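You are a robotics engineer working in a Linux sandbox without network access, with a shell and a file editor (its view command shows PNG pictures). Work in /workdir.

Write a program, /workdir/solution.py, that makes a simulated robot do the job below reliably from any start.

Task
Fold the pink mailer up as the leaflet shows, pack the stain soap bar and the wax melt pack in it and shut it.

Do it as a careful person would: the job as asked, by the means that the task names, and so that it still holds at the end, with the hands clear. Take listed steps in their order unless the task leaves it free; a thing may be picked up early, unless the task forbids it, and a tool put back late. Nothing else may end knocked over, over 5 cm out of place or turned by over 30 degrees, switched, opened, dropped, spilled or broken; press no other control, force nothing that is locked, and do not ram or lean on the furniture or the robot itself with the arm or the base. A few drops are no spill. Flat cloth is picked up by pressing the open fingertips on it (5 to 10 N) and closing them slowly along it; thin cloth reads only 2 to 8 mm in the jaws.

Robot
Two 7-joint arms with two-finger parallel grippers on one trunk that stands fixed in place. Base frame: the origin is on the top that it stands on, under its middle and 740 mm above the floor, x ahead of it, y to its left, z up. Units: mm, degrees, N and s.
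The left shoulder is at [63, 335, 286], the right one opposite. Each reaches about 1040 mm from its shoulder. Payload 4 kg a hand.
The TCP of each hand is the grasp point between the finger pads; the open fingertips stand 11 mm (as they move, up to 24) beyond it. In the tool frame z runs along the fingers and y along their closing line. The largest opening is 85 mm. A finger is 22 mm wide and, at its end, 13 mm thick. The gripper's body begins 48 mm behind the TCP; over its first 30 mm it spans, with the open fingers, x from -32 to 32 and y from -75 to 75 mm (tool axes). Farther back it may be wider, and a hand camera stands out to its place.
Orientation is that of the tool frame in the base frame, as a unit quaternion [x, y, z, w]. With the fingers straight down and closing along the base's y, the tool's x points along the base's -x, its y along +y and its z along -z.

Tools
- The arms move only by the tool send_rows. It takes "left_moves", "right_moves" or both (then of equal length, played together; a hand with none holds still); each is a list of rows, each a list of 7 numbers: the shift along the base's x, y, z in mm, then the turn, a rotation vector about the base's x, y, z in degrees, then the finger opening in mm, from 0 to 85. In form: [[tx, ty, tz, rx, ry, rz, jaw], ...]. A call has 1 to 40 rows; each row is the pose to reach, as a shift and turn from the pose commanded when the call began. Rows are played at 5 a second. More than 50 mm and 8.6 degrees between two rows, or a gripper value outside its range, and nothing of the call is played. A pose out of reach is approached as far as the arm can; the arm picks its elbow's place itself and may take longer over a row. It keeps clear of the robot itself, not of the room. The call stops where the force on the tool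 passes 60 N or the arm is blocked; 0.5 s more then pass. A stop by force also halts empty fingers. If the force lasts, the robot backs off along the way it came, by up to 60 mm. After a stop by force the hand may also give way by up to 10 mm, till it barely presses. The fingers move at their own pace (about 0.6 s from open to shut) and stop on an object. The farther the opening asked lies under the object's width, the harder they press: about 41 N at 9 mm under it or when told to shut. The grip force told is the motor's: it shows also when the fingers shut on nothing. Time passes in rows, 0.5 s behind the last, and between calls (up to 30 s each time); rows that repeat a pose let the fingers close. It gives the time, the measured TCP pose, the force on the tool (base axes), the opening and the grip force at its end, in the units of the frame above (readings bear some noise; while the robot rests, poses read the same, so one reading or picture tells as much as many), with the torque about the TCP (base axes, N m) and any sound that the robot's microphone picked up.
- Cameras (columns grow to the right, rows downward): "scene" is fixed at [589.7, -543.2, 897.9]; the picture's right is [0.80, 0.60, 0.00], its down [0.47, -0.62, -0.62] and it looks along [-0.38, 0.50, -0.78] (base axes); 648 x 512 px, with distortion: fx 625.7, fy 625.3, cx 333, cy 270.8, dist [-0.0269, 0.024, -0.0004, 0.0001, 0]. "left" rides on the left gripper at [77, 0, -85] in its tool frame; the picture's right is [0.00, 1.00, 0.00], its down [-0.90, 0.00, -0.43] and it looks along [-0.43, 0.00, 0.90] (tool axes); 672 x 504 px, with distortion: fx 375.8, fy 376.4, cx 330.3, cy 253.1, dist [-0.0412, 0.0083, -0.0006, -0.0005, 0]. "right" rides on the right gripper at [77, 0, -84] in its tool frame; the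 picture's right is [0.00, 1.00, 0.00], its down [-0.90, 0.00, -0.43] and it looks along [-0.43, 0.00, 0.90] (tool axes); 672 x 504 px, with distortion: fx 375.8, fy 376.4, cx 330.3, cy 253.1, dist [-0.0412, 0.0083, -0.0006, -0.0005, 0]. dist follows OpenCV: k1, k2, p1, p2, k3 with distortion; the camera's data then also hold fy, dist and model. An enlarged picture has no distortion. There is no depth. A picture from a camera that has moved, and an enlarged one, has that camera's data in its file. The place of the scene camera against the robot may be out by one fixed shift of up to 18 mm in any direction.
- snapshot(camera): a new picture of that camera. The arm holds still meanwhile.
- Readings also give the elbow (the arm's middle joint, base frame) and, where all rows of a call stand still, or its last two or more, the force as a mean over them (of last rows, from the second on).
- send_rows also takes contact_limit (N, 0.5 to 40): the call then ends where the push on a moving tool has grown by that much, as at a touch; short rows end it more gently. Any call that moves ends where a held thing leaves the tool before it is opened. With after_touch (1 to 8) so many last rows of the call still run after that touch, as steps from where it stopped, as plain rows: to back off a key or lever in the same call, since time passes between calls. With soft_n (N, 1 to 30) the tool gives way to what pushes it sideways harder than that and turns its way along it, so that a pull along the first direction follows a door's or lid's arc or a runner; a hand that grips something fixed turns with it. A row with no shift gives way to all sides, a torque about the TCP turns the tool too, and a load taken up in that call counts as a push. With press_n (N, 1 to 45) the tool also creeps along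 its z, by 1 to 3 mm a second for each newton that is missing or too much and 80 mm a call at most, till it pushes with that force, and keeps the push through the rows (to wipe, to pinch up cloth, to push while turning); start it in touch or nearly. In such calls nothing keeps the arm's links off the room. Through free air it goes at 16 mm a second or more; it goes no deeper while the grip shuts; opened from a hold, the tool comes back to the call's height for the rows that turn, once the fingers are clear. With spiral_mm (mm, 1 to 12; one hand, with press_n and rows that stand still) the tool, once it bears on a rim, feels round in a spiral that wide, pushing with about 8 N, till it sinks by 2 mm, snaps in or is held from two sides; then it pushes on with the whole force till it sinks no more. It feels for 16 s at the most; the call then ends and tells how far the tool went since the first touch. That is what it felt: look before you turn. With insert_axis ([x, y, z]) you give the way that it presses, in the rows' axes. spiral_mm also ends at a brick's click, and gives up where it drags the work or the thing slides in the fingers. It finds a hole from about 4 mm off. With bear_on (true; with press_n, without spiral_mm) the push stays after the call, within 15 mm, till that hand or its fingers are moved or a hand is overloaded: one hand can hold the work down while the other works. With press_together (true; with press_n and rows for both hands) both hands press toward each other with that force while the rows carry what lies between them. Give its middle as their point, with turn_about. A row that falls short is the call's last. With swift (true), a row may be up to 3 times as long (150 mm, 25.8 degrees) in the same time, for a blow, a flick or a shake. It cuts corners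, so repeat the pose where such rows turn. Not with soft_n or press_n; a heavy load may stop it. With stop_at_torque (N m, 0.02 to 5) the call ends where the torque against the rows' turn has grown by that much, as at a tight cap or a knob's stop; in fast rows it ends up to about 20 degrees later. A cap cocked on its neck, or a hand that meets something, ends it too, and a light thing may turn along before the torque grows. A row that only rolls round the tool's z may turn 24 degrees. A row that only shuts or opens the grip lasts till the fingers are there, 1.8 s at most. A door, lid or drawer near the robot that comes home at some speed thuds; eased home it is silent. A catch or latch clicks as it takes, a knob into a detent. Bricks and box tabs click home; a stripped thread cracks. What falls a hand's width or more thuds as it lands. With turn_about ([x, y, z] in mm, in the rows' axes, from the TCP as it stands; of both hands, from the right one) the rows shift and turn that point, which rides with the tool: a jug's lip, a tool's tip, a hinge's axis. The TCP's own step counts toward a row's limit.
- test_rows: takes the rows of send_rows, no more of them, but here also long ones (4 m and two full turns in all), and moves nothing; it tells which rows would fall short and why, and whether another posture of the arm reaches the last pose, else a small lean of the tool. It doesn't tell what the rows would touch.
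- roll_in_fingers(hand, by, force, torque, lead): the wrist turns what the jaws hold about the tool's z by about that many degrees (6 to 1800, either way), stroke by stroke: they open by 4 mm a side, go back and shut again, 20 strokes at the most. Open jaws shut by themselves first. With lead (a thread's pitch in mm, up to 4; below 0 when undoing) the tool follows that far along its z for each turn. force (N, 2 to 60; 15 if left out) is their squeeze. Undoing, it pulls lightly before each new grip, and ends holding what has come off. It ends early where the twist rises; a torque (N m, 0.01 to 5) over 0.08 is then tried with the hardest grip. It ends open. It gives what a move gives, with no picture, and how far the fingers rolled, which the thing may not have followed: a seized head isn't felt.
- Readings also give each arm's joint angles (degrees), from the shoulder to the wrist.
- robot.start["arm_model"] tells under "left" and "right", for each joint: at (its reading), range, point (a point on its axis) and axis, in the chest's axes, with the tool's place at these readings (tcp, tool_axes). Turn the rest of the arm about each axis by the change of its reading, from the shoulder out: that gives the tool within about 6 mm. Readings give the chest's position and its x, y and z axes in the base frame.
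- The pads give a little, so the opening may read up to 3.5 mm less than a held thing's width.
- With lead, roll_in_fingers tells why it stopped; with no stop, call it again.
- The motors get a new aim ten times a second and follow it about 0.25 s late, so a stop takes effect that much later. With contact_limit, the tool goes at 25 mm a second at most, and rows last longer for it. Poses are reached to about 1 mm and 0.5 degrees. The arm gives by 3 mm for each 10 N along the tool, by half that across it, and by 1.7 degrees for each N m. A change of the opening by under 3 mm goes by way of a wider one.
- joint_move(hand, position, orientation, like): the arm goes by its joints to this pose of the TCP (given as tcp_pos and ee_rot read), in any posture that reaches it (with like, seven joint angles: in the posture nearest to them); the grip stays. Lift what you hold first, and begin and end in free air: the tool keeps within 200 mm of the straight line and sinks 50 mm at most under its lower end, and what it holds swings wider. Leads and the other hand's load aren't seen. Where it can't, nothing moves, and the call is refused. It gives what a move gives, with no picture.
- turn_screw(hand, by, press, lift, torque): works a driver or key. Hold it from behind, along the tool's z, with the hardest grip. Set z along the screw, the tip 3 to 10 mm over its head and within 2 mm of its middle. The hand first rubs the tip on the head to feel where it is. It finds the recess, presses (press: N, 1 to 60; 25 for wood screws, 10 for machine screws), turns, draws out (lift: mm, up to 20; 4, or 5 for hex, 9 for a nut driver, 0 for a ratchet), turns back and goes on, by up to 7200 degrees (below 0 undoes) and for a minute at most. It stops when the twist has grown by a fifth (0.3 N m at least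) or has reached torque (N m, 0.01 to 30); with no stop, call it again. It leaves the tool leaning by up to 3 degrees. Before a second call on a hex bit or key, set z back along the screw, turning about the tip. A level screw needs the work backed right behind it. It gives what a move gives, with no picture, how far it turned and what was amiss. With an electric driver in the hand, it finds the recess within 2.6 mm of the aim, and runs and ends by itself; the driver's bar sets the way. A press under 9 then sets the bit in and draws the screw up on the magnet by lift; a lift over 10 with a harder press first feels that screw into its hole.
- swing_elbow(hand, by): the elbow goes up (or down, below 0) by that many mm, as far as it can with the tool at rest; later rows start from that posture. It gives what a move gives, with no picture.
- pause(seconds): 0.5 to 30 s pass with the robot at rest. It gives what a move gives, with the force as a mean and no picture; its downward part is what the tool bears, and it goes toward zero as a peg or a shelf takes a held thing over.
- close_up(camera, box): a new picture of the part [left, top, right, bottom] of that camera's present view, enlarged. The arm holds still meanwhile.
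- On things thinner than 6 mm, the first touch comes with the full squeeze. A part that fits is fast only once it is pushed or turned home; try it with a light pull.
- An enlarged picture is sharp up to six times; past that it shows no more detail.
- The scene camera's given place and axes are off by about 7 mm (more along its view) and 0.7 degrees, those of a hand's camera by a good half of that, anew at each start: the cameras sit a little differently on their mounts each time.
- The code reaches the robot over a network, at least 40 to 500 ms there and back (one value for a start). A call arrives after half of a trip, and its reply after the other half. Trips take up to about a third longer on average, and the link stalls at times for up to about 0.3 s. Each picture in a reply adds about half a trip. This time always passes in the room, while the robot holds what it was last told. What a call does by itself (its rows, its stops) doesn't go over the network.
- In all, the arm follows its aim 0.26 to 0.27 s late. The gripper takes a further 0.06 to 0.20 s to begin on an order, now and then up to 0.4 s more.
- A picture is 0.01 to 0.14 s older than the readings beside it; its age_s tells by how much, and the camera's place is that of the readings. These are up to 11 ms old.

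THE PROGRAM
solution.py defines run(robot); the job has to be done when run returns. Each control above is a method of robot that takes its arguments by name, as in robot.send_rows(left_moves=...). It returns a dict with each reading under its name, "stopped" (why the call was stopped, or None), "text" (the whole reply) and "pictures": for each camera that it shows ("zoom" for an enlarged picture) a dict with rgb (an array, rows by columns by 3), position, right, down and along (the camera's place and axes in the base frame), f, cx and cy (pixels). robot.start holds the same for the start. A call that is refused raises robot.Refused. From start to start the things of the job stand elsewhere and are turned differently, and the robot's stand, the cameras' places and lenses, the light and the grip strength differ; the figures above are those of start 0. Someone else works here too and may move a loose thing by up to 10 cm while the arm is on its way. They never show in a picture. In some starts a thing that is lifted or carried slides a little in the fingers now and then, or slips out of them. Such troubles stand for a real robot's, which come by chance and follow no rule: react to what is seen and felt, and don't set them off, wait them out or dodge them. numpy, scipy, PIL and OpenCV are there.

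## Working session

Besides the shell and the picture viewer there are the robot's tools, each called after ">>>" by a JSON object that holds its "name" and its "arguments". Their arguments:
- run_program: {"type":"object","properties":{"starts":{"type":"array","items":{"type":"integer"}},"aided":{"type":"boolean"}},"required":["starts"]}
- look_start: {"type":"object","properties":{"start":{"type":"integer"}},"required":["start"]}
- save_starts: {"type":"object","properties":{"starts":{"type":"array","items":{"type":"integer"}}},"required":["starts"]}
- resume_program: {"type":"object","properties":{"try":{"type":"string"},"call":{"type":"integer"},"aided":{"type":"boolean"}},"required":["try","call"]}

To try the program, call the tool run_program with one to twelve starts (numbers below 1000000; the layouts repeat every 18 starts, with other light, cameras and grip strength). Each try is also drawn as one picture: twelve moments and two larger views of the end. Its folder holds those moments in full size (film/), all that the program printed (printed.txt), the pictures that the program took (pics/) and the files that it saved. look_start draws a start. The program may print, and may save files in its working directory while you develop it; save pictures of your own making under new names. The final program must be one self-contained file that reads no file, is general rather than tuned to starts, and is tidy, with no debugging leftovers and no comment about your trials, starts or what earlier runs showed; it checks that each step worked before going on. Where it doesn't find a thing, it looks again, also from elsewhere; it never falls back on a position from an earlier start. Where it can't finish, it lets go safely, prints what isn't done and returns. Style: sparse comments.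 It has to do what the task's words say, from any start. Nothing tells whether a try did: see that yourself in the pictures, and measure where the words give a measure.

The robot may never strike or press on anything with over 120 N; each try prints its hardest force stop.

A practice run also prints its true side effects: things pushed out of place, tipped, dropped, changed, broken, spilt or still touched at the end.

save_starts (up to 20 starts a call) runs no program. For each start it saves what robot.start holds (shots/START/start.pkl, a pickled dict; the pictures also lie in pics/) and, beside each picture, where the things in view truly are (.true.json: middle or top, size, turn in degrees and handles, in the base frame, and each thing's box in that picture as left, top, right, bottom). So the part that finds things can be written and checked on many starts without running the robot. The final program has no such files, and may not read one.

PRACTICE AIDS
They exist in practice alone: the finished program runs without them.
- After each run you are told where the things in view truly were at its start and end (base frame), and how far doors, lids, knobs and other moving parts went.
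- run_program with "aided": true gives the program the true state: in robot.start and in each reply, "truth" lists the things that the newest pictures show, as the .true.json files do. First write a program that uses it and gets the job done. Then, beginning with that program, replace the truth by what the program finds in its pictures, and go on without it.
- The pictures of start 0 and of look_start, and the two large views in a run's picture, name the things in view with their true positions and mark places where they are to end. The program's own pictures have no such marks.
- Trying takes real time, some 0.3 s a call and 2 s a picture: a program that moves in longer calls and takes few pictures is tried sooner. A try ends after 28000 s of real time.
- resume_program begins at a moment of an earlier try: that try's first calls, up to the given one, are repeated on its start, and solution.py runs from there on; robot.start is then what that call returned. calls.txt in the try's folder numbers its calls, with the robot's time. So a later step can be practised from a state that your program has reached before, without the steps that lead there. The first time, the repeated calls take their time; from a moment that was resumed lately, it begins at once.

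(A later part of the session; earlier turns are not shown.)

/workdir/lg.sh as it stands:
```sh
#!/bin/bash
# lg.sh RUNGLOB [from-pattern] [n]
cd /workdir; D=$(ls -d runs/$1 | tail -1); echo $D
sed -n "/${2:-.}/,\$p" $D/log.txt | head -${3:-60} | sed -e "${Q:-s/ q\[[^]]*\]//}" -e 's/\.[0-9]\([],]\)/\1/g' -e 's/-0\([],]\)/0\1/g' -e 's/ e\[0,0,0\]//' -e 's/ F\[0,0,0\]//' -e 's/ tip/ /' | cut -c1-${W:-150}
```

```bash
cd /workdir; cat src/b_see.py; ls runs/087_start35 | grep -E "fit_5[4-9]|fit_60|bad" | tr '\n' ' '
```

```text
# ---------------------------------------------------------------- seeing

CAMERAS = (*HANDS, "scene")
MOUNT_ERROR = np.array([[4] * 3 + [0.4] * 3] * 2 + [[11] * 3 + [0.7] * 3])
# A colour's weights on red, green and blue, and the least that they give for it at a brightness of one.
COLOURS = {"pink": ((1, -2, 1), 0.058), "green": ((-1.3, 2, -0.7), 0.04), "purple": ((0, -2, 2), 0.095)}


class Picture:
    """A picture without distortion. A mount is a correction of the camera's place: a shift and a turn in its own axes."""

    def __init__(self, camera, shot, robot_body):
        self.camera, self.position = camera, np.array(shot["position"], float)
        self.axes = np.array([shot["right"], shot["down"], shot["along"]], float)
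        self.lens = np.array([[shot["f"], 0, shot["cx"]], [0, shot.get("fy", shot["f"]), shot["cy"]], [0, 0, 1]])
        self.rgb = cv2.undistort(np.ascontiguousarray(shot["rgb"]), self.lens, np.array(shot.get("dist", np.zeros(5)), float))
        self.size, self.fields, self.robot_body = self.rgb.shape[1::-1], {}, robot_body
        column, row = np.meshgrid(*[np.arange(1.5, n, 4) for n in self.size])
        rays = vec(column, row, 1) @ np.linalg.inv(self.lens).T @ self.axes
        centres, radii = robot_body[0] - self.position, robot_body[1] + 15 * (robot_body[0][:, 2] > 300) * (camera == "scene")
        outside = norm(centres) > radii + 20
        hit = rays @ centres[outside].T > norm(rays)[..., None] * np.sqrt(norm(centres[outside]) ** 2 - radii[outside] ** 2)
        self.robot = cv2.resize(np.uint8(hit.any(-1)), self.size) > 0

    def project(self, points, mount):
        """The pixels of these points and their depths."""
        seen = ((points - self.position) @ self.axes.T - mount[..., None, :3]) @ inverse(turn(mount[..., 3:]))
        depth = np.maximum(seen[..., 2], 10)
        return seen[..., :2] / depth[..., None] * self.lens.diagonal()[:2] + self.lens[:2, 2], depth

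    def field(self, colour):
        """Above zero where the picture has this colour, below where it has not, and NaN where that is hidden."""
        if colour not in self.fields:
            rgb = cv2.GaussianBlur(np.float32(self.rgb), (0, 0), 0.9)
            brightness, excess = rgb.sum(-1) + 30, {}
            for name, (weights, least) in COLOURS.items():
                tint = rgb @ np.float32(weights)
                background = 0 if name == "pink" else np.percentile((tint / brightness)[::8, ::8], 75)
                excess[name] = tint - max(least, background + 0.045) * brightness
            tint = rgb @ np.float32(COLOURS[colour][0])
            field, hidden = np.minimum(excess[colour], tint - 0.45 * cv2.dilate(tint, np.ones((5, 5)))), self.robot
            if colour == "pink":
                goods = cv2.morphologyEx(np.uint8((excess["green"] > 8) | (excess["purple"] > 0)), cv2.MORPH_OPEN, np.ones((3, 3)))
                hidden = hidden | (cv2.dilate(goods, np.ones((9, 9))) > 0)
            else:
                field = np.where(ndimage.binary_fill_holes(field > 0), np.abs(field), field)
                hidden = hidden & (field <= 0)
            self.fields[colour] = np.float32(np.where(hidden, np.nan, field))
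        return self.fields[colour]


def stereo(a, b):
    """The points that two pictures, taken side by side, both show, with the table's top put at zero."""
    shift = b.position - a.position
    across = shift / norm(shift)
    down = np.cross(a.axes[2], across)
    axes = np.array([across, down / norm(down), np.cross(across, down) / norm(down)])
    lens, size = np.array([[376, 0, 464], [0, 376, 252], [0, 0, 1.0]]), (800, 504)
    greys, usable = [], []
    for picture in (a, b):
        warp = lens @ axes @ np.linalg.inv(picture.lens @ picture.axes)
        greys.append(cv2.warpPerspective(cv2.GaussianBlur(cv2.cvtColor(picture.rgb, cv2.COLOR_RGB2GRAY), (0, 0), 0.8), warp, size))
        usable.append(cv2.erode(cv2.warpPerspective(np.uint8(~picture.robot), warp, size), np.ones((11, 11))) > 0)
    matcher = cv2.StereoSGBM_create(0, 128, 7, 400, 3200, 1, 15, 20, 150, 1)
    disparity = matcher.compute(*greys) / 16
    grain = cv2.blur(np.abs(cv2.Sobel(greys[0], cv2.CV_32F, 1, 0)), (7, 7))
    row, column = 2 * np.array(np.nonzero(((disparity > 5) & usable[0] & (grain > 6))[::2, ::2]))
    d = disparity[row, column]
    points = vec(column, row, 1) @ np.linalg.inv(lens).T @ axes * (376 * norm(shift) / d)[:, None]
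    points = (points + a.position)[usable[1][row, np.maximum(column - d, 0).astype(int)]]
    points[:, 2] -= np.median(np.r_[np.zeros(300), points[np.abs(points[:, 2]) < 25, 2]])
    high = points[:, 2] > 25
    return np.r_[points[~high], points[high][gap((points[high, None], np.zeros(1)), a.robot_body) > 25]]


def sample(image, pixels):
    return cv2.remap(image, np.float32(pixels), None, cv2.INTER_LINEAR, borderValue=np.nan)


class Thing:
    """Hinged panels on the table. Its state is x, y, yaw and then the angle of each panel but the first.

    A panel is (name, parent, a point of its hinge, the hinge's axis, its outline when all lie flat).
    """

    def __init__(self, name, colour, panels, thickness):
        self.name, self.colour, self.panels, self.thickness = name, colour, panels, thickness
        self.index = {panel[0]: k + 2 for k, panel in enumerate(panels)}
        self.state = np.zeros(len(panels) + 2)
        points, outward, owner = [], [], []
        for k, panel in enumerate(panels):
            corners = vec(*np.transpose(panel[4]), 0)
            way = np.sign(cv2.contourArea(np.float32(panel[4]), True))
            for a, b in zip(corners, np.roll(corners, -1, 0)):
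                shares = np.linspace(0, 1, int(norm(b - a) / 7) + 2)[:-1]
                points += [a + (b - a) * t for t in shares]
                outward += [np.cross(b - a, UP) * way / norm(b - a) * (t > 0) for t in shares]
                owner += [k] * len(shares)
        self.points, self.outward, self.owner = np.array(points), np.array(outward), np.array(owner)

    @property
    def frame(self):
        return Frame(*self.state[:3])

    def __getitem__(self, panel):
        return self.state[self.index[panel]]

    def per_panel(self, values, base):
        """A copy of base with new values for the panels whose names end in the given words."""
        base = np.array(base, float)
        for (words, value), (name, k) in product(values.items(), self.index.items()):
            if name.endswith(words):
                base[k] = value
        return base

    def placed(self, states):
        """The rotation and the shift of each panel."""
        placed = {self.panels[0][0]: (rotz(states[..., 2]), vec(states[..., 0], states[..., 1], self.thickness / 2))}
        for name, parent, point, axis, _ in self.panels[1:]:
            R0, t0 = placed[parent]
            R = R0 @ turn(states[..., self.index[name], None] * vec(*axis, 0))
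            placed[name] = R, t0 + apply(R0 - R, vec(*point, 0))
        return np.stack([R for R, _ in placed.values()], -3), np.stack([t for _, t in placed.values()], -2)

    def outline(self, states, eye=None, which=slice(None), out=0):
        """Points along the panels' edges, on the faces toward the eye."""
        R, t = self.placed(states)
        if eye is not None:
            t = t + R[..., 2] * self.thickness / 2 * np.sign(((eye - t) * R[..., 2]).sum(-1))[..., None]
        return apply(R[..., self.owner[which], :, :], (self.points + out * self.outward)[which]) + t[..., self.owner[which], :]

    def balls(self, state=None):
        edge = self.outline(self.state if state is None else state)
        middles = np.array([edge[self.owner == k].mean(0) for k in range(len(self.panels))])[self.owner]
        return thinned((middles + (edge - middles) * np.linspace(1, 0, 5)[:, None, None], np.array(5.0)))

    def paint(self, pixels, size, which=slice(None)):
        mask = np.zeros(size[::-1], np.uint8)
        for polygon in np.split(np.int32(pixels * 8), np.flatnonzero(np.diff(self.owner[which])) + 1):
            cv2.fillPoly(mask, [polygon], 1, shift=3)
        return mask


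def mailer_panels():
    def across(half, near, far, *middle):
        side = [(half, near), (half, far), *middle]
        return side + [(-u, v) for u, v in side[::-1]]

    def along(*side):
        return [*side, *[(u, -v) for u, v in side[::-1]]]

    ear = [(94.6, 62), (149, 62), (149, 102), (125, 116), (94.6, 117.5)]
    wing = [(87.5, 124), (110, 135), (125, 151), (140, 170), (140, 211), (87.5, 229)]
    panels = [("floor", None, None, None, across(98, -59, 59)),
              ("front", "floor", (0, -59), (-1, 0), across(94.6, -59, -121, (10, -121), (6, -113))),
              ("back", "floor", (0, 59), (1, 0), across(94.6, 59, 121)),
              ("lid", "back", (0, 121), (1, 0), across(87.5, 121, 236)),
              ("flap", "lid", (0, 236), (1, 0), across(82, 236, 275, (76, 288), (64, 293)))]
    for hand, s in SIGN.items():
        for name, parent, u, outline in (
                ("front ear", "front", 94.6, [(u, -v) for u, v in ear]), ("back ear", "back", 94.6, ear), ("wing", "lid", 87.5, wing),
                ("outer", "floor", 98, along((98, 60), (161, 60))), ("top", hand + " outer", 161, along((161, 58), (168, 58))),
                ("inner", hand + " top", 168, along((168, 56), (228, 53)))):
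            panels.append((f"{hand} {name}", parent, (s * u, 0), (0, -s), [(s * u, v) for u, v in outline]))
    return panels


def block(name, colour, length, width, height):
    a, b = length / 2, width / 2
    panels = [("floor", None, None, None, [(a, b), (-a, b), (-a, -b), (a, -b)])]
    for s in (1, -1):
        panels += [(f"{s} side", "floor", (0, s * b), (s, 0), [(a, s * b), (a, s * (b + height)), (-a, s * (b + height)), (-a, s * b)]),
                   (f"{s} end", "floor", (s * a, 0), (0, -s), [(s * a, b), (s * (a + height), b), (s * (a + height), -b), (s * a, -b)])]
    thing = Thing(name, colour, panels, 0)
    thing.state[3:] = 90
    return thing


class Eyes:
    """Fits things to pictures."""

    def __init__(self):
        self.mounts = np.zeros((3, 6))

    def mount(self, picture):
        return self.mounts[CAMERAS.index(picture.camera)]

    def spot(self, thing, pictures):
        """Puts a thing that lies flat where the pictures, laid on the table, show it best."""
        y, x = np.meshgrid(np.arange(-900, 900, 5.0), np.arange(-300, 1000, 5.0))
        points = thing.outline(np.r_[0, 0, 0, thing.state[3:]])
        votes, reach = np.zeros(x.shape, np.float32), int(norm(points).max() / 5) + 1
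        for picture in pictures:
            pixels = picture.project(vec(x, y, points[:, 2].max() * 0.7), self.mount(picture))[0]
            votes += np.nan_to_num(np.where(pixels[..., 0] > 0, 0.3, 0) + np.sign(sample(picture.field(thing.colour), pixels)))
        found = []
        for yaw in range(0, 360, 5):
            mask = thing.paint((points @ rotz(yaw).T)[:, 1::-1] / 5 + reach, (2 * reach + 1,) * 2)
            _, score, _, at = cv2.minMaxLoc(cv2.filter2D(np.clip(votes, -1, 2), -1, np.float32(mask) / mask.sum(), borderType=0))
            found.append((score, x[at[::-1]], y[at[::-1]], yaw))
        thing.state[:3] = max(found)[1:]

    def match(self, thing, pictures, doubt, *other_states):
        """Shifts and folds the thing till it covers what has its colour."""
        expected, corners, views = thing.state.copy(), ~thing.outward.any(1) | (np.arange(len(thing.owner)) % 5 == 0), []
        for picture in pictures:
            votes = np.nan_to_num(np.sign(picture.field(thing.colour)))
            patch = (4 * np.clip(norm(picture.position - thing.frame.origin), 200, 700) / picture.lens[0, 0]) ** 2
            views.append((picture, cv2.resize(votes, None, fx=0.25, fy=0.25, interpolation=cv2.INTER_AREA) * patch / 150))

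        def cost(states):
            costs, points = np.log1p(((states - expected) / (doubt + 1e-6)) ** 2).sum(-1), thing.outline(states, which=corners)
            for picture, votes in views:
                for k, pixels in enumerate(picture.project(points, self.mount(picture))[0]):
                    costs[k] -= np.vdot(votes, thing.paint((pixels - 1.5) / 4, votes.shape[::-1], corners))
            return costs

        thing.state = search(cost, [expected, *other_states], 2 * doubt, 9, 14 + 4 * np.count_nonzero(doubt))[0]

    def edges(self, thing, picture, reach):
        """For the thing's outline in this picture: its points, their normals, their pixels per mm, and how far out an edge is."""
        mount, field = self.mount(picture), picture.field(thing.colour)
        pixels, depth = picture.project(thing.outline(thing.state, picture.position), mount)
        along = np.roll(pixels, -1, 0) - np.roll(pixels, 1, 0)
        normals = along[:, ::-1] * [1, -1]
        normals *= np.sign((normals * (picture.project(thing.outline(thing.state, picture.position, out=1), mount)[0] - pixels)).sum(1))[:, None]
        normals /= norm(normals)[:, None] + 1e-9
        covered = sample(np.float32(thing.paint(pixels, picture.size)), pixels[:, None] + normals[:, None] * np.array([-5, 2, 4, 7])[:, None])
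        bare = (covered[:, 0] > 0.5) & (covered[:, 1:].max(1) < 0.5)
        shown = np.isfinite(sample(field, pixels[:, None] + normals[:, None] * np.array([-4, 0, 4])[:, None])).all(1)
        which = np.flatnonzero(bare & shown & thing.outward.any(1) & (depth > 60))
        if not len(which):
            return None
        scale, steps = picture.lens[0, 0] / depth[which], np.arange(-40, 41)
        profile = sample(field, pixels[which, None] + normals[which, None] * steps[:, None])
        inside, outside = profile > 0, profile <= 0
        crossing = inside[:, :-5] & inside[:, 2:-3] & outside[:, 3:-2] & outside[:, 4:-1]
        with np.errstate(divide="ignore", invalid="ignore"):
            offsets = np.where(crossing, steps[2:-3] + profile[:, 2:-3] / (profile[:, 2:-3] - profile[:, 3:-2]), np.inf)
        offset = offsets[np.arange(len(which)), np.abs(offsets).argmin(1)]
        return which, normals[which], scale, np.where(np.abs(offset) < reach * scale + 2, offset, np.inf)

    def refine(self, thing, pictures, doubt, calibrate=False):
        """Draws the outline onto the edges. Gives the share of it that lies on an edge, and the doubt left in each value."""
        count = len(thing.state)
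        expected, doubt = np.r_[thing.state, 0 * self.mounts.ravel()], np.r_[doubt, calibrate * MOUNT_ERROR.ravel()]
        free, left = np.flatnonzero(doubt), doubt.copy()
        for reach in (22, 16, 11) * calibrate + (12, 8, 5, 4, 3, 3):
            values = np.r_[thing.state, self.mounts.ravel()]
            nudged = values + np.r_[[0 * values], 0.05 * np.eye(len(values))[free]]
            normal, pull, hits = np.diag(doubt[free] ** -2.0), (expected - values)[free] / doubt[free] ** 2, [[False]]
            for picture in pictures:
                edges = self.edges(thing, picture, reach)
                if edges:
                    which, normals, scale, offset = edges
                    mounts = nudged[:, count:].reshape(-1, 3, 6)[:, CAMERAS.index(picture.camera)]
                    pixels = picture.project(thing.outline(nudged[:, :count], picture.position, which), mounts)[0]
                    slope = ((pixels[1:] - pixels[0]) * normals).sum(-1) / 0.05
                    weight = 1 / (1 + (offset / (reach * scale / 3 + 0.7)) ** 2) / (6 + 3 * scale ** 2)
                    normal += slope * weight @ slope.T
                    pull += slope @ (weight * np.nan_to_num(offset, posinf=0))
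                    hits.append(np.isfinite(offset))
            values[free] += np.linalg.solve(normal, pull)
            thing.state, self.mounts = values[:count], values[count:].reshape(3, 6)
        left[free] = np.sqrt(np.linalg.inv(normal).diagonal())
        return np.concatenate(hits).mean(), left[:count]
bad_396.pkl bad_590.pkl bad_602.pkl bad_613.pkl bad_617.pkl bad_624.pkl bad_633.pkl bad_642.pkl bad_654.pkl bad_664.pkl bad_669.pkl fit_542_pink.jpg fit_545_pink.jpg fit_548_green.jpg fit_559_pink.jpg fit_566_green.jpg fit_571_green.jpg fit_582_pink.jpg fit_590_green.jpg fit_590_pink.jpg fit_597_pink.jpg fit_602_green.jpg 
```

```bash
cd /workdir; ./lg.sh 087_start35 "pack stain soap bar 545" 62
```

```text
runs/087_start35
###### pack stain soap bar 545
#546 t1120 r [-365,-19,102] e[0,1,-1] F[0,1,0] w78.1 
#547 t1122 r [-461,45,70] w78.1 
  == #548 green [226,-370,328] q0.94 s0.5 err[3,0] 0.3 tilt0 
#549 t1123 r [-459,47,56] w78.1 
#550 t1126 r [-459,46,15] w78.1 
#551 t1128 r [-457,49,6] w0.0 
#552 t1129 r [-457,50,41] w0.0 
LETGO 552 the stain soap bar was not caught ['pack', 'pick', 'require']
#553 t1130 l [29,-59,113] w85.4 
#554 t1132 l [29,-59,153] w85.4 
#555 t1133 r [-457,50,40] w0.0 
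#556 t1135 r [-464,39,97] F[1,0,0] w0.0 
  == #559 pink [279,84,450] q0.94 s0.8 err[-3,2] 0.6 tilt0 
#560 t1139 r [-570,-65,149] w0.0 
#561 t1144 l [-326,59,240] w0.0 
   elbow l t1146 [73, 41, -3, 54, 2, 85, 148] 
#563 t1147 l [-346,76,239] w0.0 
  == #566 green [179,-324,327] q0.99 s0.5 err[-1,1] -0.2 tilt0 
###### pack stain soap bar 566
#567 t1152 l [-328,67,260] w0.0 
#568 t1154 r [-438,67,91] w78.0 
   elbow r t1156 [-18, 19, 1, 138, -8, 43, -8] 
#570 t1157 r [-413,94,71] w78.0 
  == #571 green [174,-320,327] q0.94 s0.5 err[4,0] -0.3 tilt0 
#572 t1159 r [-409,98,56] w78.0 
#573 t1161 r [-410,99,15] w78.0 
#574 t1163 r [-409,101,9] w50.2 
#575 t1165 r [-408,101,44] w50.2 
   route r True spare 32 32 49 rows 13 top 162 cpu 0.3
#576 t1168 l [-194,196,263] w0.0 
#577 t1171 r [-137,-62,142] e[1,0,0] w50.2 
   elbow r t1172 [34, 37, 0, 88, -12, 77, -38] 
#579 t1174 r [-34,4,105] w50.2 
  == #582 pink [281,85,449] q0.96 s0.5 err[-1,0] -0.3 tilt0 
#583 t1176 r [-33,3,105] w50.2 
#584 t1178 r [-32,3,40] w50.2 
#585 t1180 r [-32,3,15] e[0,0,1] F[0,0,3] w50.2 
#586 t1182 r [-28,4,15] w57.2 
#587 t1183 r [-29,4,115] w57.2 
  == #590 pink [282,81,448] q0.95 s0.5 err[-1,0] -0.6 tilt0 
  == #590 green [264,51,540] q0.33 s0.6 err[18,0] 0.5 tilt0 
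LETGO 590 the stain soap bar is not in the mailer ['pack', 'require']
#591 t1187 l [-191,197,263] F[1,0,0] w0.0 
#592 t1188 l [-191,197,302] w0.0 
#593 t1190 r [-28,1,121] w77.2 
#594 t1191 r [-23,-17,157] e[0,-1,0] F[1,0,0] w77.2 
  == #597 pink [280,81,449] q0.97 s0.3 err[-1,2] -0.3 tilt0 
#598 t1195 l [-173,231,327] w0.0 
#599 t1199 r [6,13,240] e[0,1,0] F[0,0,1] w0.0 
  == #602 green [283,46,181] q0.45 s0.6 err[0,6] 0.6 tilt0 
#603 t1204 r [-58,-34,223] e[0,1,1] F[0,-1,0] w0.0 
   elbow r t1206 [52, 21, -3, 92, 1, 67, 24] 
#605 t1208 r [-284,-86,160] w0.0 
#606 t1211 l [-142,24,302] w0.0 
   elbow l t1213 [63, 18, -1, 82, 0, 80, 63] 
#608 t1218 l [127,-225,257] w0.0 
   elbow l t1221 [15, 23, 0, 82, 0, 75, -64] 
#610 t1224 l [285,-252,239] w0.0 
  == #613 green [625,175,225] q0.00 s10.0 err[-342,-123] 45.0 tilt0 
   route r True spare 68 35 45 rows 20 top 288 cpu 0.2
#614 t1233 r [-443,-304,245] e[0,2,4] F[4,14,5] w0.0 
```

```bash
cd /workdir; python3 -c "
import cv2,numpy as np
a=[cv2.imread(f) for f in ['runs/087_start35/fit_590_green.jpg','runs/087_start35/fit_602_green.jpg','runs/087_start43/fit_098_green.jpg']]
a=[np.pad(x,((0,0),(0,1680-x.shape[1]),(0,0))) for x in a]
cv2.imwrite('/tmp/v.png',np.vstack(a))"
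```

```text
(no output)
```

View /tmp/v.png

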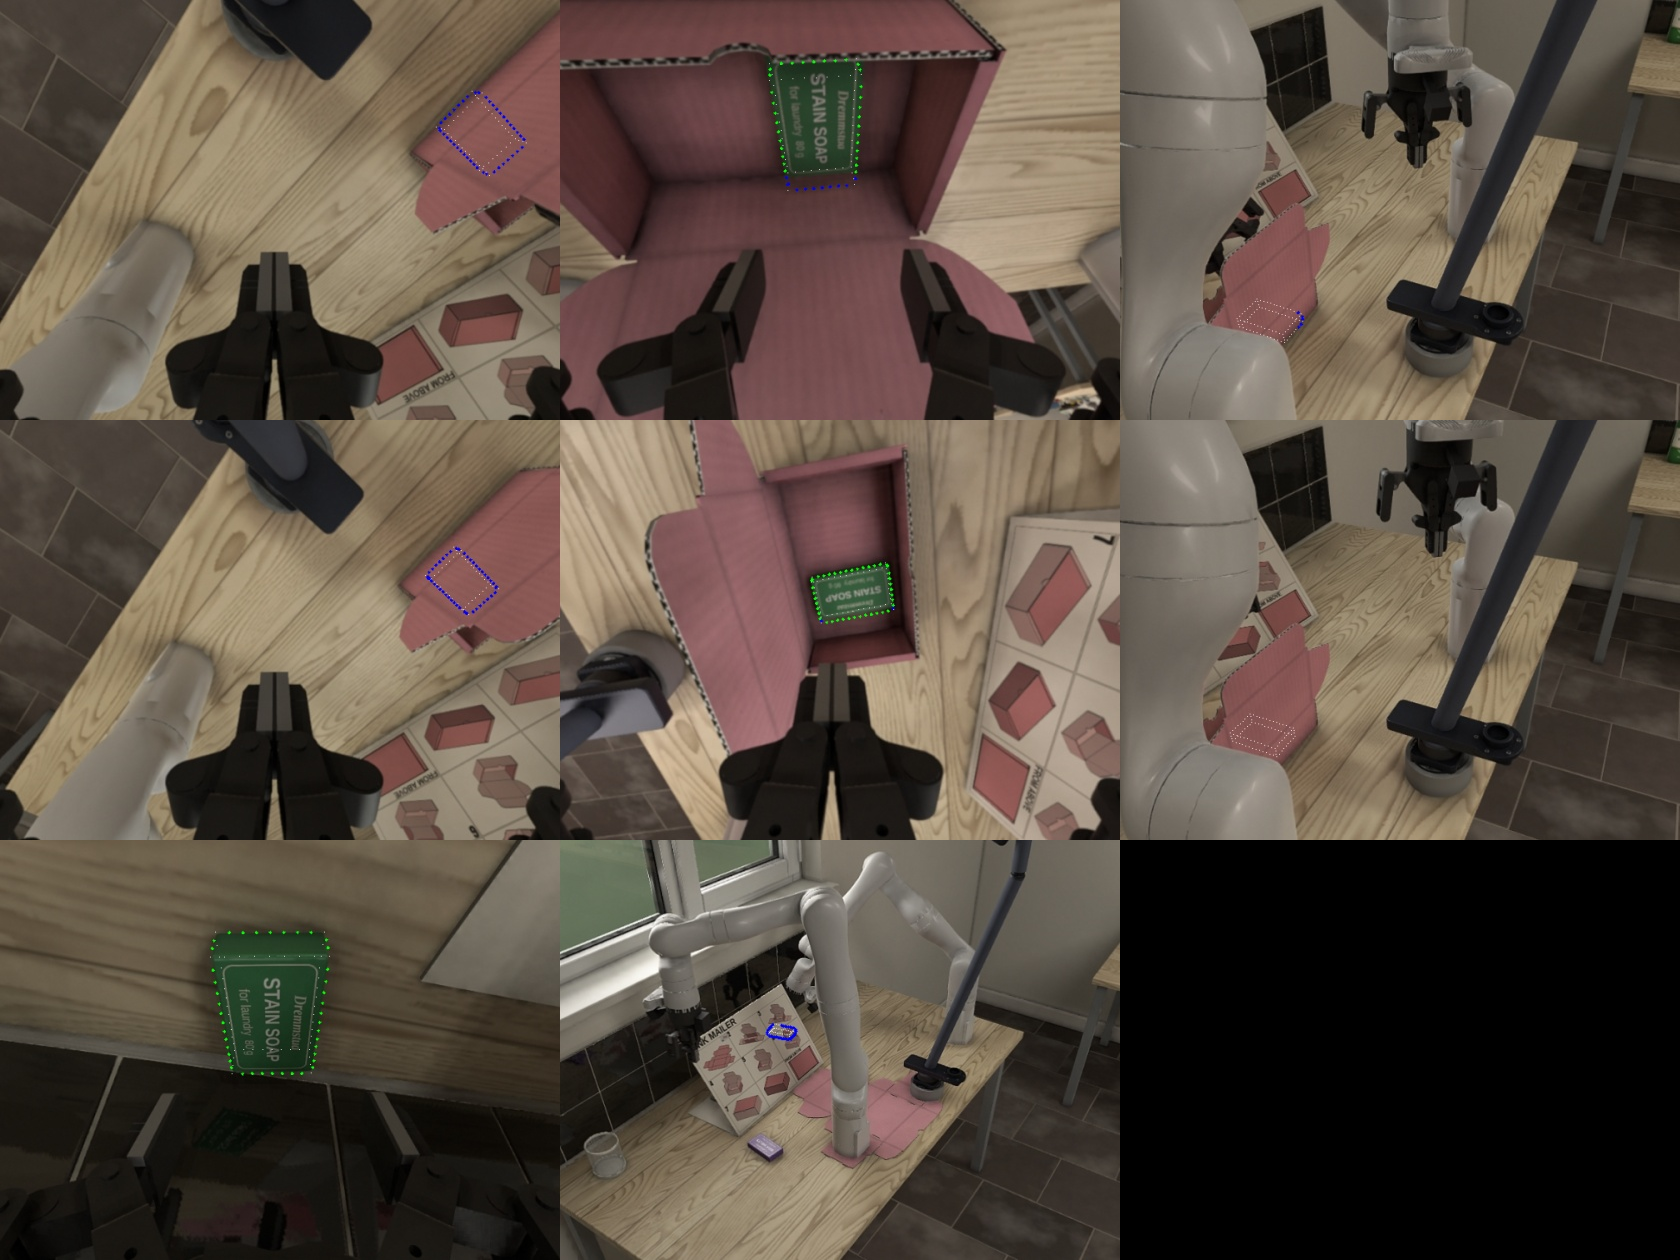

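```bash
cd /workdir; grep -E "== |LETGO|######|stopped" runs/087_start43/log.txt | sed -n '5,60p' | cut -c1-110; echo; Q="s/XX//" ./lg.sh 087_start43 "raise_front \[\] 111" 34
```

```text
  == #87 green [141,-223,202] q0.98 s0.5 err[2.1,0.8] -0.1 tilt0 
  == #98 green [573,-11,14] q0.45 s0.5 err[0.5,0.4] 0.3 tilt0 
LETGO 98 the stain soap bar was lost ['clear', 'park', 'require']
  == #105 pink [45,168,267] q1.00 s0.8 err[-0.6,0.3] 0.2 tilt0 
  == #111 green [572,-13,194] q0.50 s0.6 err[-0.8,-0.4] 0.3 tilt0 
###### clear stain soap bar 111
###### clear wax melt pack 111
###### raise_front [] 111
  == #122 pink [48,138,254] q0.99 s0.5 err[0.3,0.1] 0.2 tilt0 
  == #132 pink [40,122,238] q0.98 s0.5 err[0.1,0.8] 0.1 tilt0 
  == #141 pink [41,125,238] q0.99 s0.5 err[-2.1,0.0] 0.2 tilt0 
  == #148 pink [41,125,238] q0.99 s0.5 err[-1.9,-0.1] 0.2 tilt0 
  == #156 pink [41,124,238] q0.99 s0.5 err[-1.8,-0.0] 0.2 tilt0 
  == #163 pink [41,124,238] q0.99 s0.5 err[-1.8,0.1] 0.1 tilt0 
  == #171 pink [41,124,238] q0.99 s0.5 err[-1.7,-0.0] 0.2 tilt0 
  == #179 pink [41,124,239] q1.00 s0.5 err[-2.0,0.3] -0.2 tilt0 
  == #187 pink [41,125,239] q0.99 s0.5 err[-2.0,0.2] -0.2 tilt0 
  == #194 pink [41,125,239] q0.99 s0.5 err[-2.0,0.3] -0.3 tilt0 
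  == #201 pink [41,125,239] q0.99 s0.5 err[-2.0,0.2] -0.2 tilt0 
  == #209 pink [41,125,239] q0.98 s0.5 err[-2.2,0.3] -0.2 tilt0 
LETGO 209 the mailer could not be put where its front wall is in reach ['raise_front']
  == #216 pink [41,124,239] q0.99 s0.5 err[-1.7,0.3] -0.2 tilt0 F=1/0
###### raise_front [] 216
  == #224 pink [41,125,239] q0.98 s0.5 err[-1.8,0.2] -0.1 tilt0 
  == #232 pink [40,125,239] q0.99 s0.5 err[-1.7,0.1] -0.0 tilt0 
  == #239 pink [41,125,239] q0.99 s0.5 err[-2.1,0.1] -0.1 tilt0 
  == #249 pink [41,125,239] q0.99 s0.5 err[-1.8,0.2] -0.1 tilt0 
  == #256 pink [41,125,239] q0.99 s0.5 err[-1.7,0.1] -0.1 tilt0 
  == #263 pink [41,125,239] q0.99 s0.5 err[-1.8,-0.0] -0.1 tilt0 
  == #271 pink [41,125,239] q0.98 s0.5 err[-1.8,0.1] -0.1 tilt0 
  == #279 pink [41,125,239] q0.98 s0.5 err[-1.9,0.2] -0.1 tilt0 
  == #286 pink [41,125,239] q0.98 s0.5 err[-2.0,0.1] -0.0 tilt0 
  == #293 pink [41,125,239] q0.99 s0.5 err[-1.9,0.1] -0.0 tilt0 
  == #300 pink [41,125,239] q0.99 s0.5 err[-1.9,0.1] -0.0 tilt0 
  == #308 pink [41,125,239] q0.98 s0.5 err[-1.7,-0.0] 0.0 tilt0 
LETGO 308 the mailer could not be put where its front wall is in reach ['raise_front']
  == #315 pink [40,125,239] q0.99 s0.5 err[-1.6,-0.1] -0.1 tilt0 F=1/0
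###### raise_front [] 315
  == #322 pink [40,125,239] q0.99 s0.5 err[-1.7,-0.2] 0.0 tilt0 
  == #329 pink [41,125,239] q0.99 s0.5 err[-1.9,-0.1] -0.0 tilt0 
  == #336 pink [40,125,239] q0.98 s0.5 err[-1.6,-0.2] -0.0 tilt0 
  == #344 pink [31,105,206] q0.99 s0.5 err[-0.6,1.1] -0.2 tilt0 
  == #365 pink [28,107,206] q0.97 s0.5 err[0.6,-2.2] 0.0 tilt0 
  == #372 pink [28,107,206] q0.97 s0.5 err[0.8,-2.1] 0.1 tilt0 
    ['stopped in row 8 (left hand): the force on the tool passed its limit at 60 N (the readings are from afte
LETGO 375 the right hand was stopped (stopped in row 8 (left hand): the force on the tool passed its limit at 
  == #382 pink [32,102,208] q0.96 s0.4 err[0.8,-1.8] -0.1 tilt0 F=1/-0
FAILED the right hand was stopped (stopped in row 8 (left hand): the force on the tool passed its limit at 60 
LETGO 382 the right hand was stopped (stopped in row 8 (left hand): the force on the tool passed its limit at 

runs/087_start43
###### raise_front [] 111
#112 t229 l [-204,310,215] e[0,-1,0] w0.0 q[-16,5,-12,115,1,60,70] 
   elbow l t230 [-8, 5, -3, 115, 0, 60, 71] 
#114 t233 l [-60,241,12] e[1,1,-1] w0.0 q[20,29,-8,141,20,11,90] 
   route r True spare 47 34 44 rows 15 top 264 cpu 0.6
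#115 t236 r [82,135,156] w0.0 q[66,28,-10,95,3,63,108] 
#116 t238 r [-2,1,13] e[-1,1,0] w0.0 q[87,45,-7,95,8,41,79] 
#117 t240 l [-60,241,2] e[1,0,6] F[0,-1,21] w0.0 q[22,31,-6,142,22,8,89] 
#117 t240 r [-2,1,3] e[-1,0,6] F[4,0,13] w0.0 q[87,46,-7,95,8,39,79] 
#118 t248 l [48,247,2] e[-5,1,6] F[-10,0,19] w0.0 q[43,38,-18,120,26,26,97] 
#118 t248 r [-2,5,3] e[-2,0,6] F[2,1,13] w0.0 q[93,43,4,102,-4,35,51] 
#119 t250 l [52,245,101] e[0,-1,0] w0.0 q[36,26,-26,115,17,42,105] 
#119 t250 r [1,5,101] e[0,1,0] w0.0 q[94,33,5,98,-4,49,50] 
  == #122 pink [48,138,254] q0.99 s0.5 err[0,0] 0.2 tilt0 
#123 t258 l [52,245,101] w0.0 q[36,26,-26,115,17,43,105] 
   elbow l t260 [56, 24, 0, 115, 0, 41, 122] 
#125 t262 l [-62,240,13] e[-1,0,0] F[1,0,0] w0.0 q[43,31,4,132,-8,18,120] 
#126 t265 r [1,-1,14] e[0,-1,0] w0.0 q[97,42,9,102,-10,37,36] 
#127 t266 l [-61,240,2] e[0,0,6] F[-1,-1,19] w0.0 q[42,33,4,132,-8,15,120] 
#127 t266 r [0,-1,3] e[0,-1,6] F[4,1,14] w0.0 q[97,43,8,102,-10,36,36] 
#128 t274 l [59,243,3] e[-4,3,6] F[-8,1,15] w0.0 q[66,39,-2,112,4,28,124] 
#128 t274 r [-2,0,2] e[0,0,6] F[2,1,13] w0.0 q[106,43,20,105,-24,36,4] 
#129 t277 l [63,240,100] e[1,0,0] w0.0 q[66,28,-4,108,3,44,124] 
#129 t277 r [-2,1,100] e[-1,0,0] w0.0 q[109,33,25,101,-17,50,-2] 
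  == #132 pink [40,122,238] q0.98 s0.5 err[0,0] 0.1 tilt0 
#133 t292 l [-60,240,13] w0.0 q[62,34,12,124,-16,24,85] 
#134 t293 r [-2,1,100] e[-1,0,0] w0.0 q[109,33,25,101,-17,50,-2] 
   elbow r t295 [92, 32, -1, 100, 0, 48, -18] 
#136 t297 r [60,0,18] e[0,-1,5] w0.0 q[92,37,-7,114,9,30,-2] 
    ["right hand out of reach, approached as far as the arm can: row 6 (row 6: the arm would meet the robot's body; short by 5.0 mm and 0.0 degrees)"]
#137 t298 l [-61,240,3] e[0,0,6] F[0,-1,2] w0.0 q[60,35,11,124,-16,22,86] 
#137 t298 r [60,1,15] e[0,0,19] w0.0 q[92,37,-7,114,9,30,-2] 
    ["right hand out of reach, approached as far as the arm can: row 2 (row 2: the arm would meet the robot's body; short by 8.0 mm and 0.0 degrees)"]
#138 t300 l [-61,240,108] w0.0 q[66,21,18,119,-9,42,79] 
```

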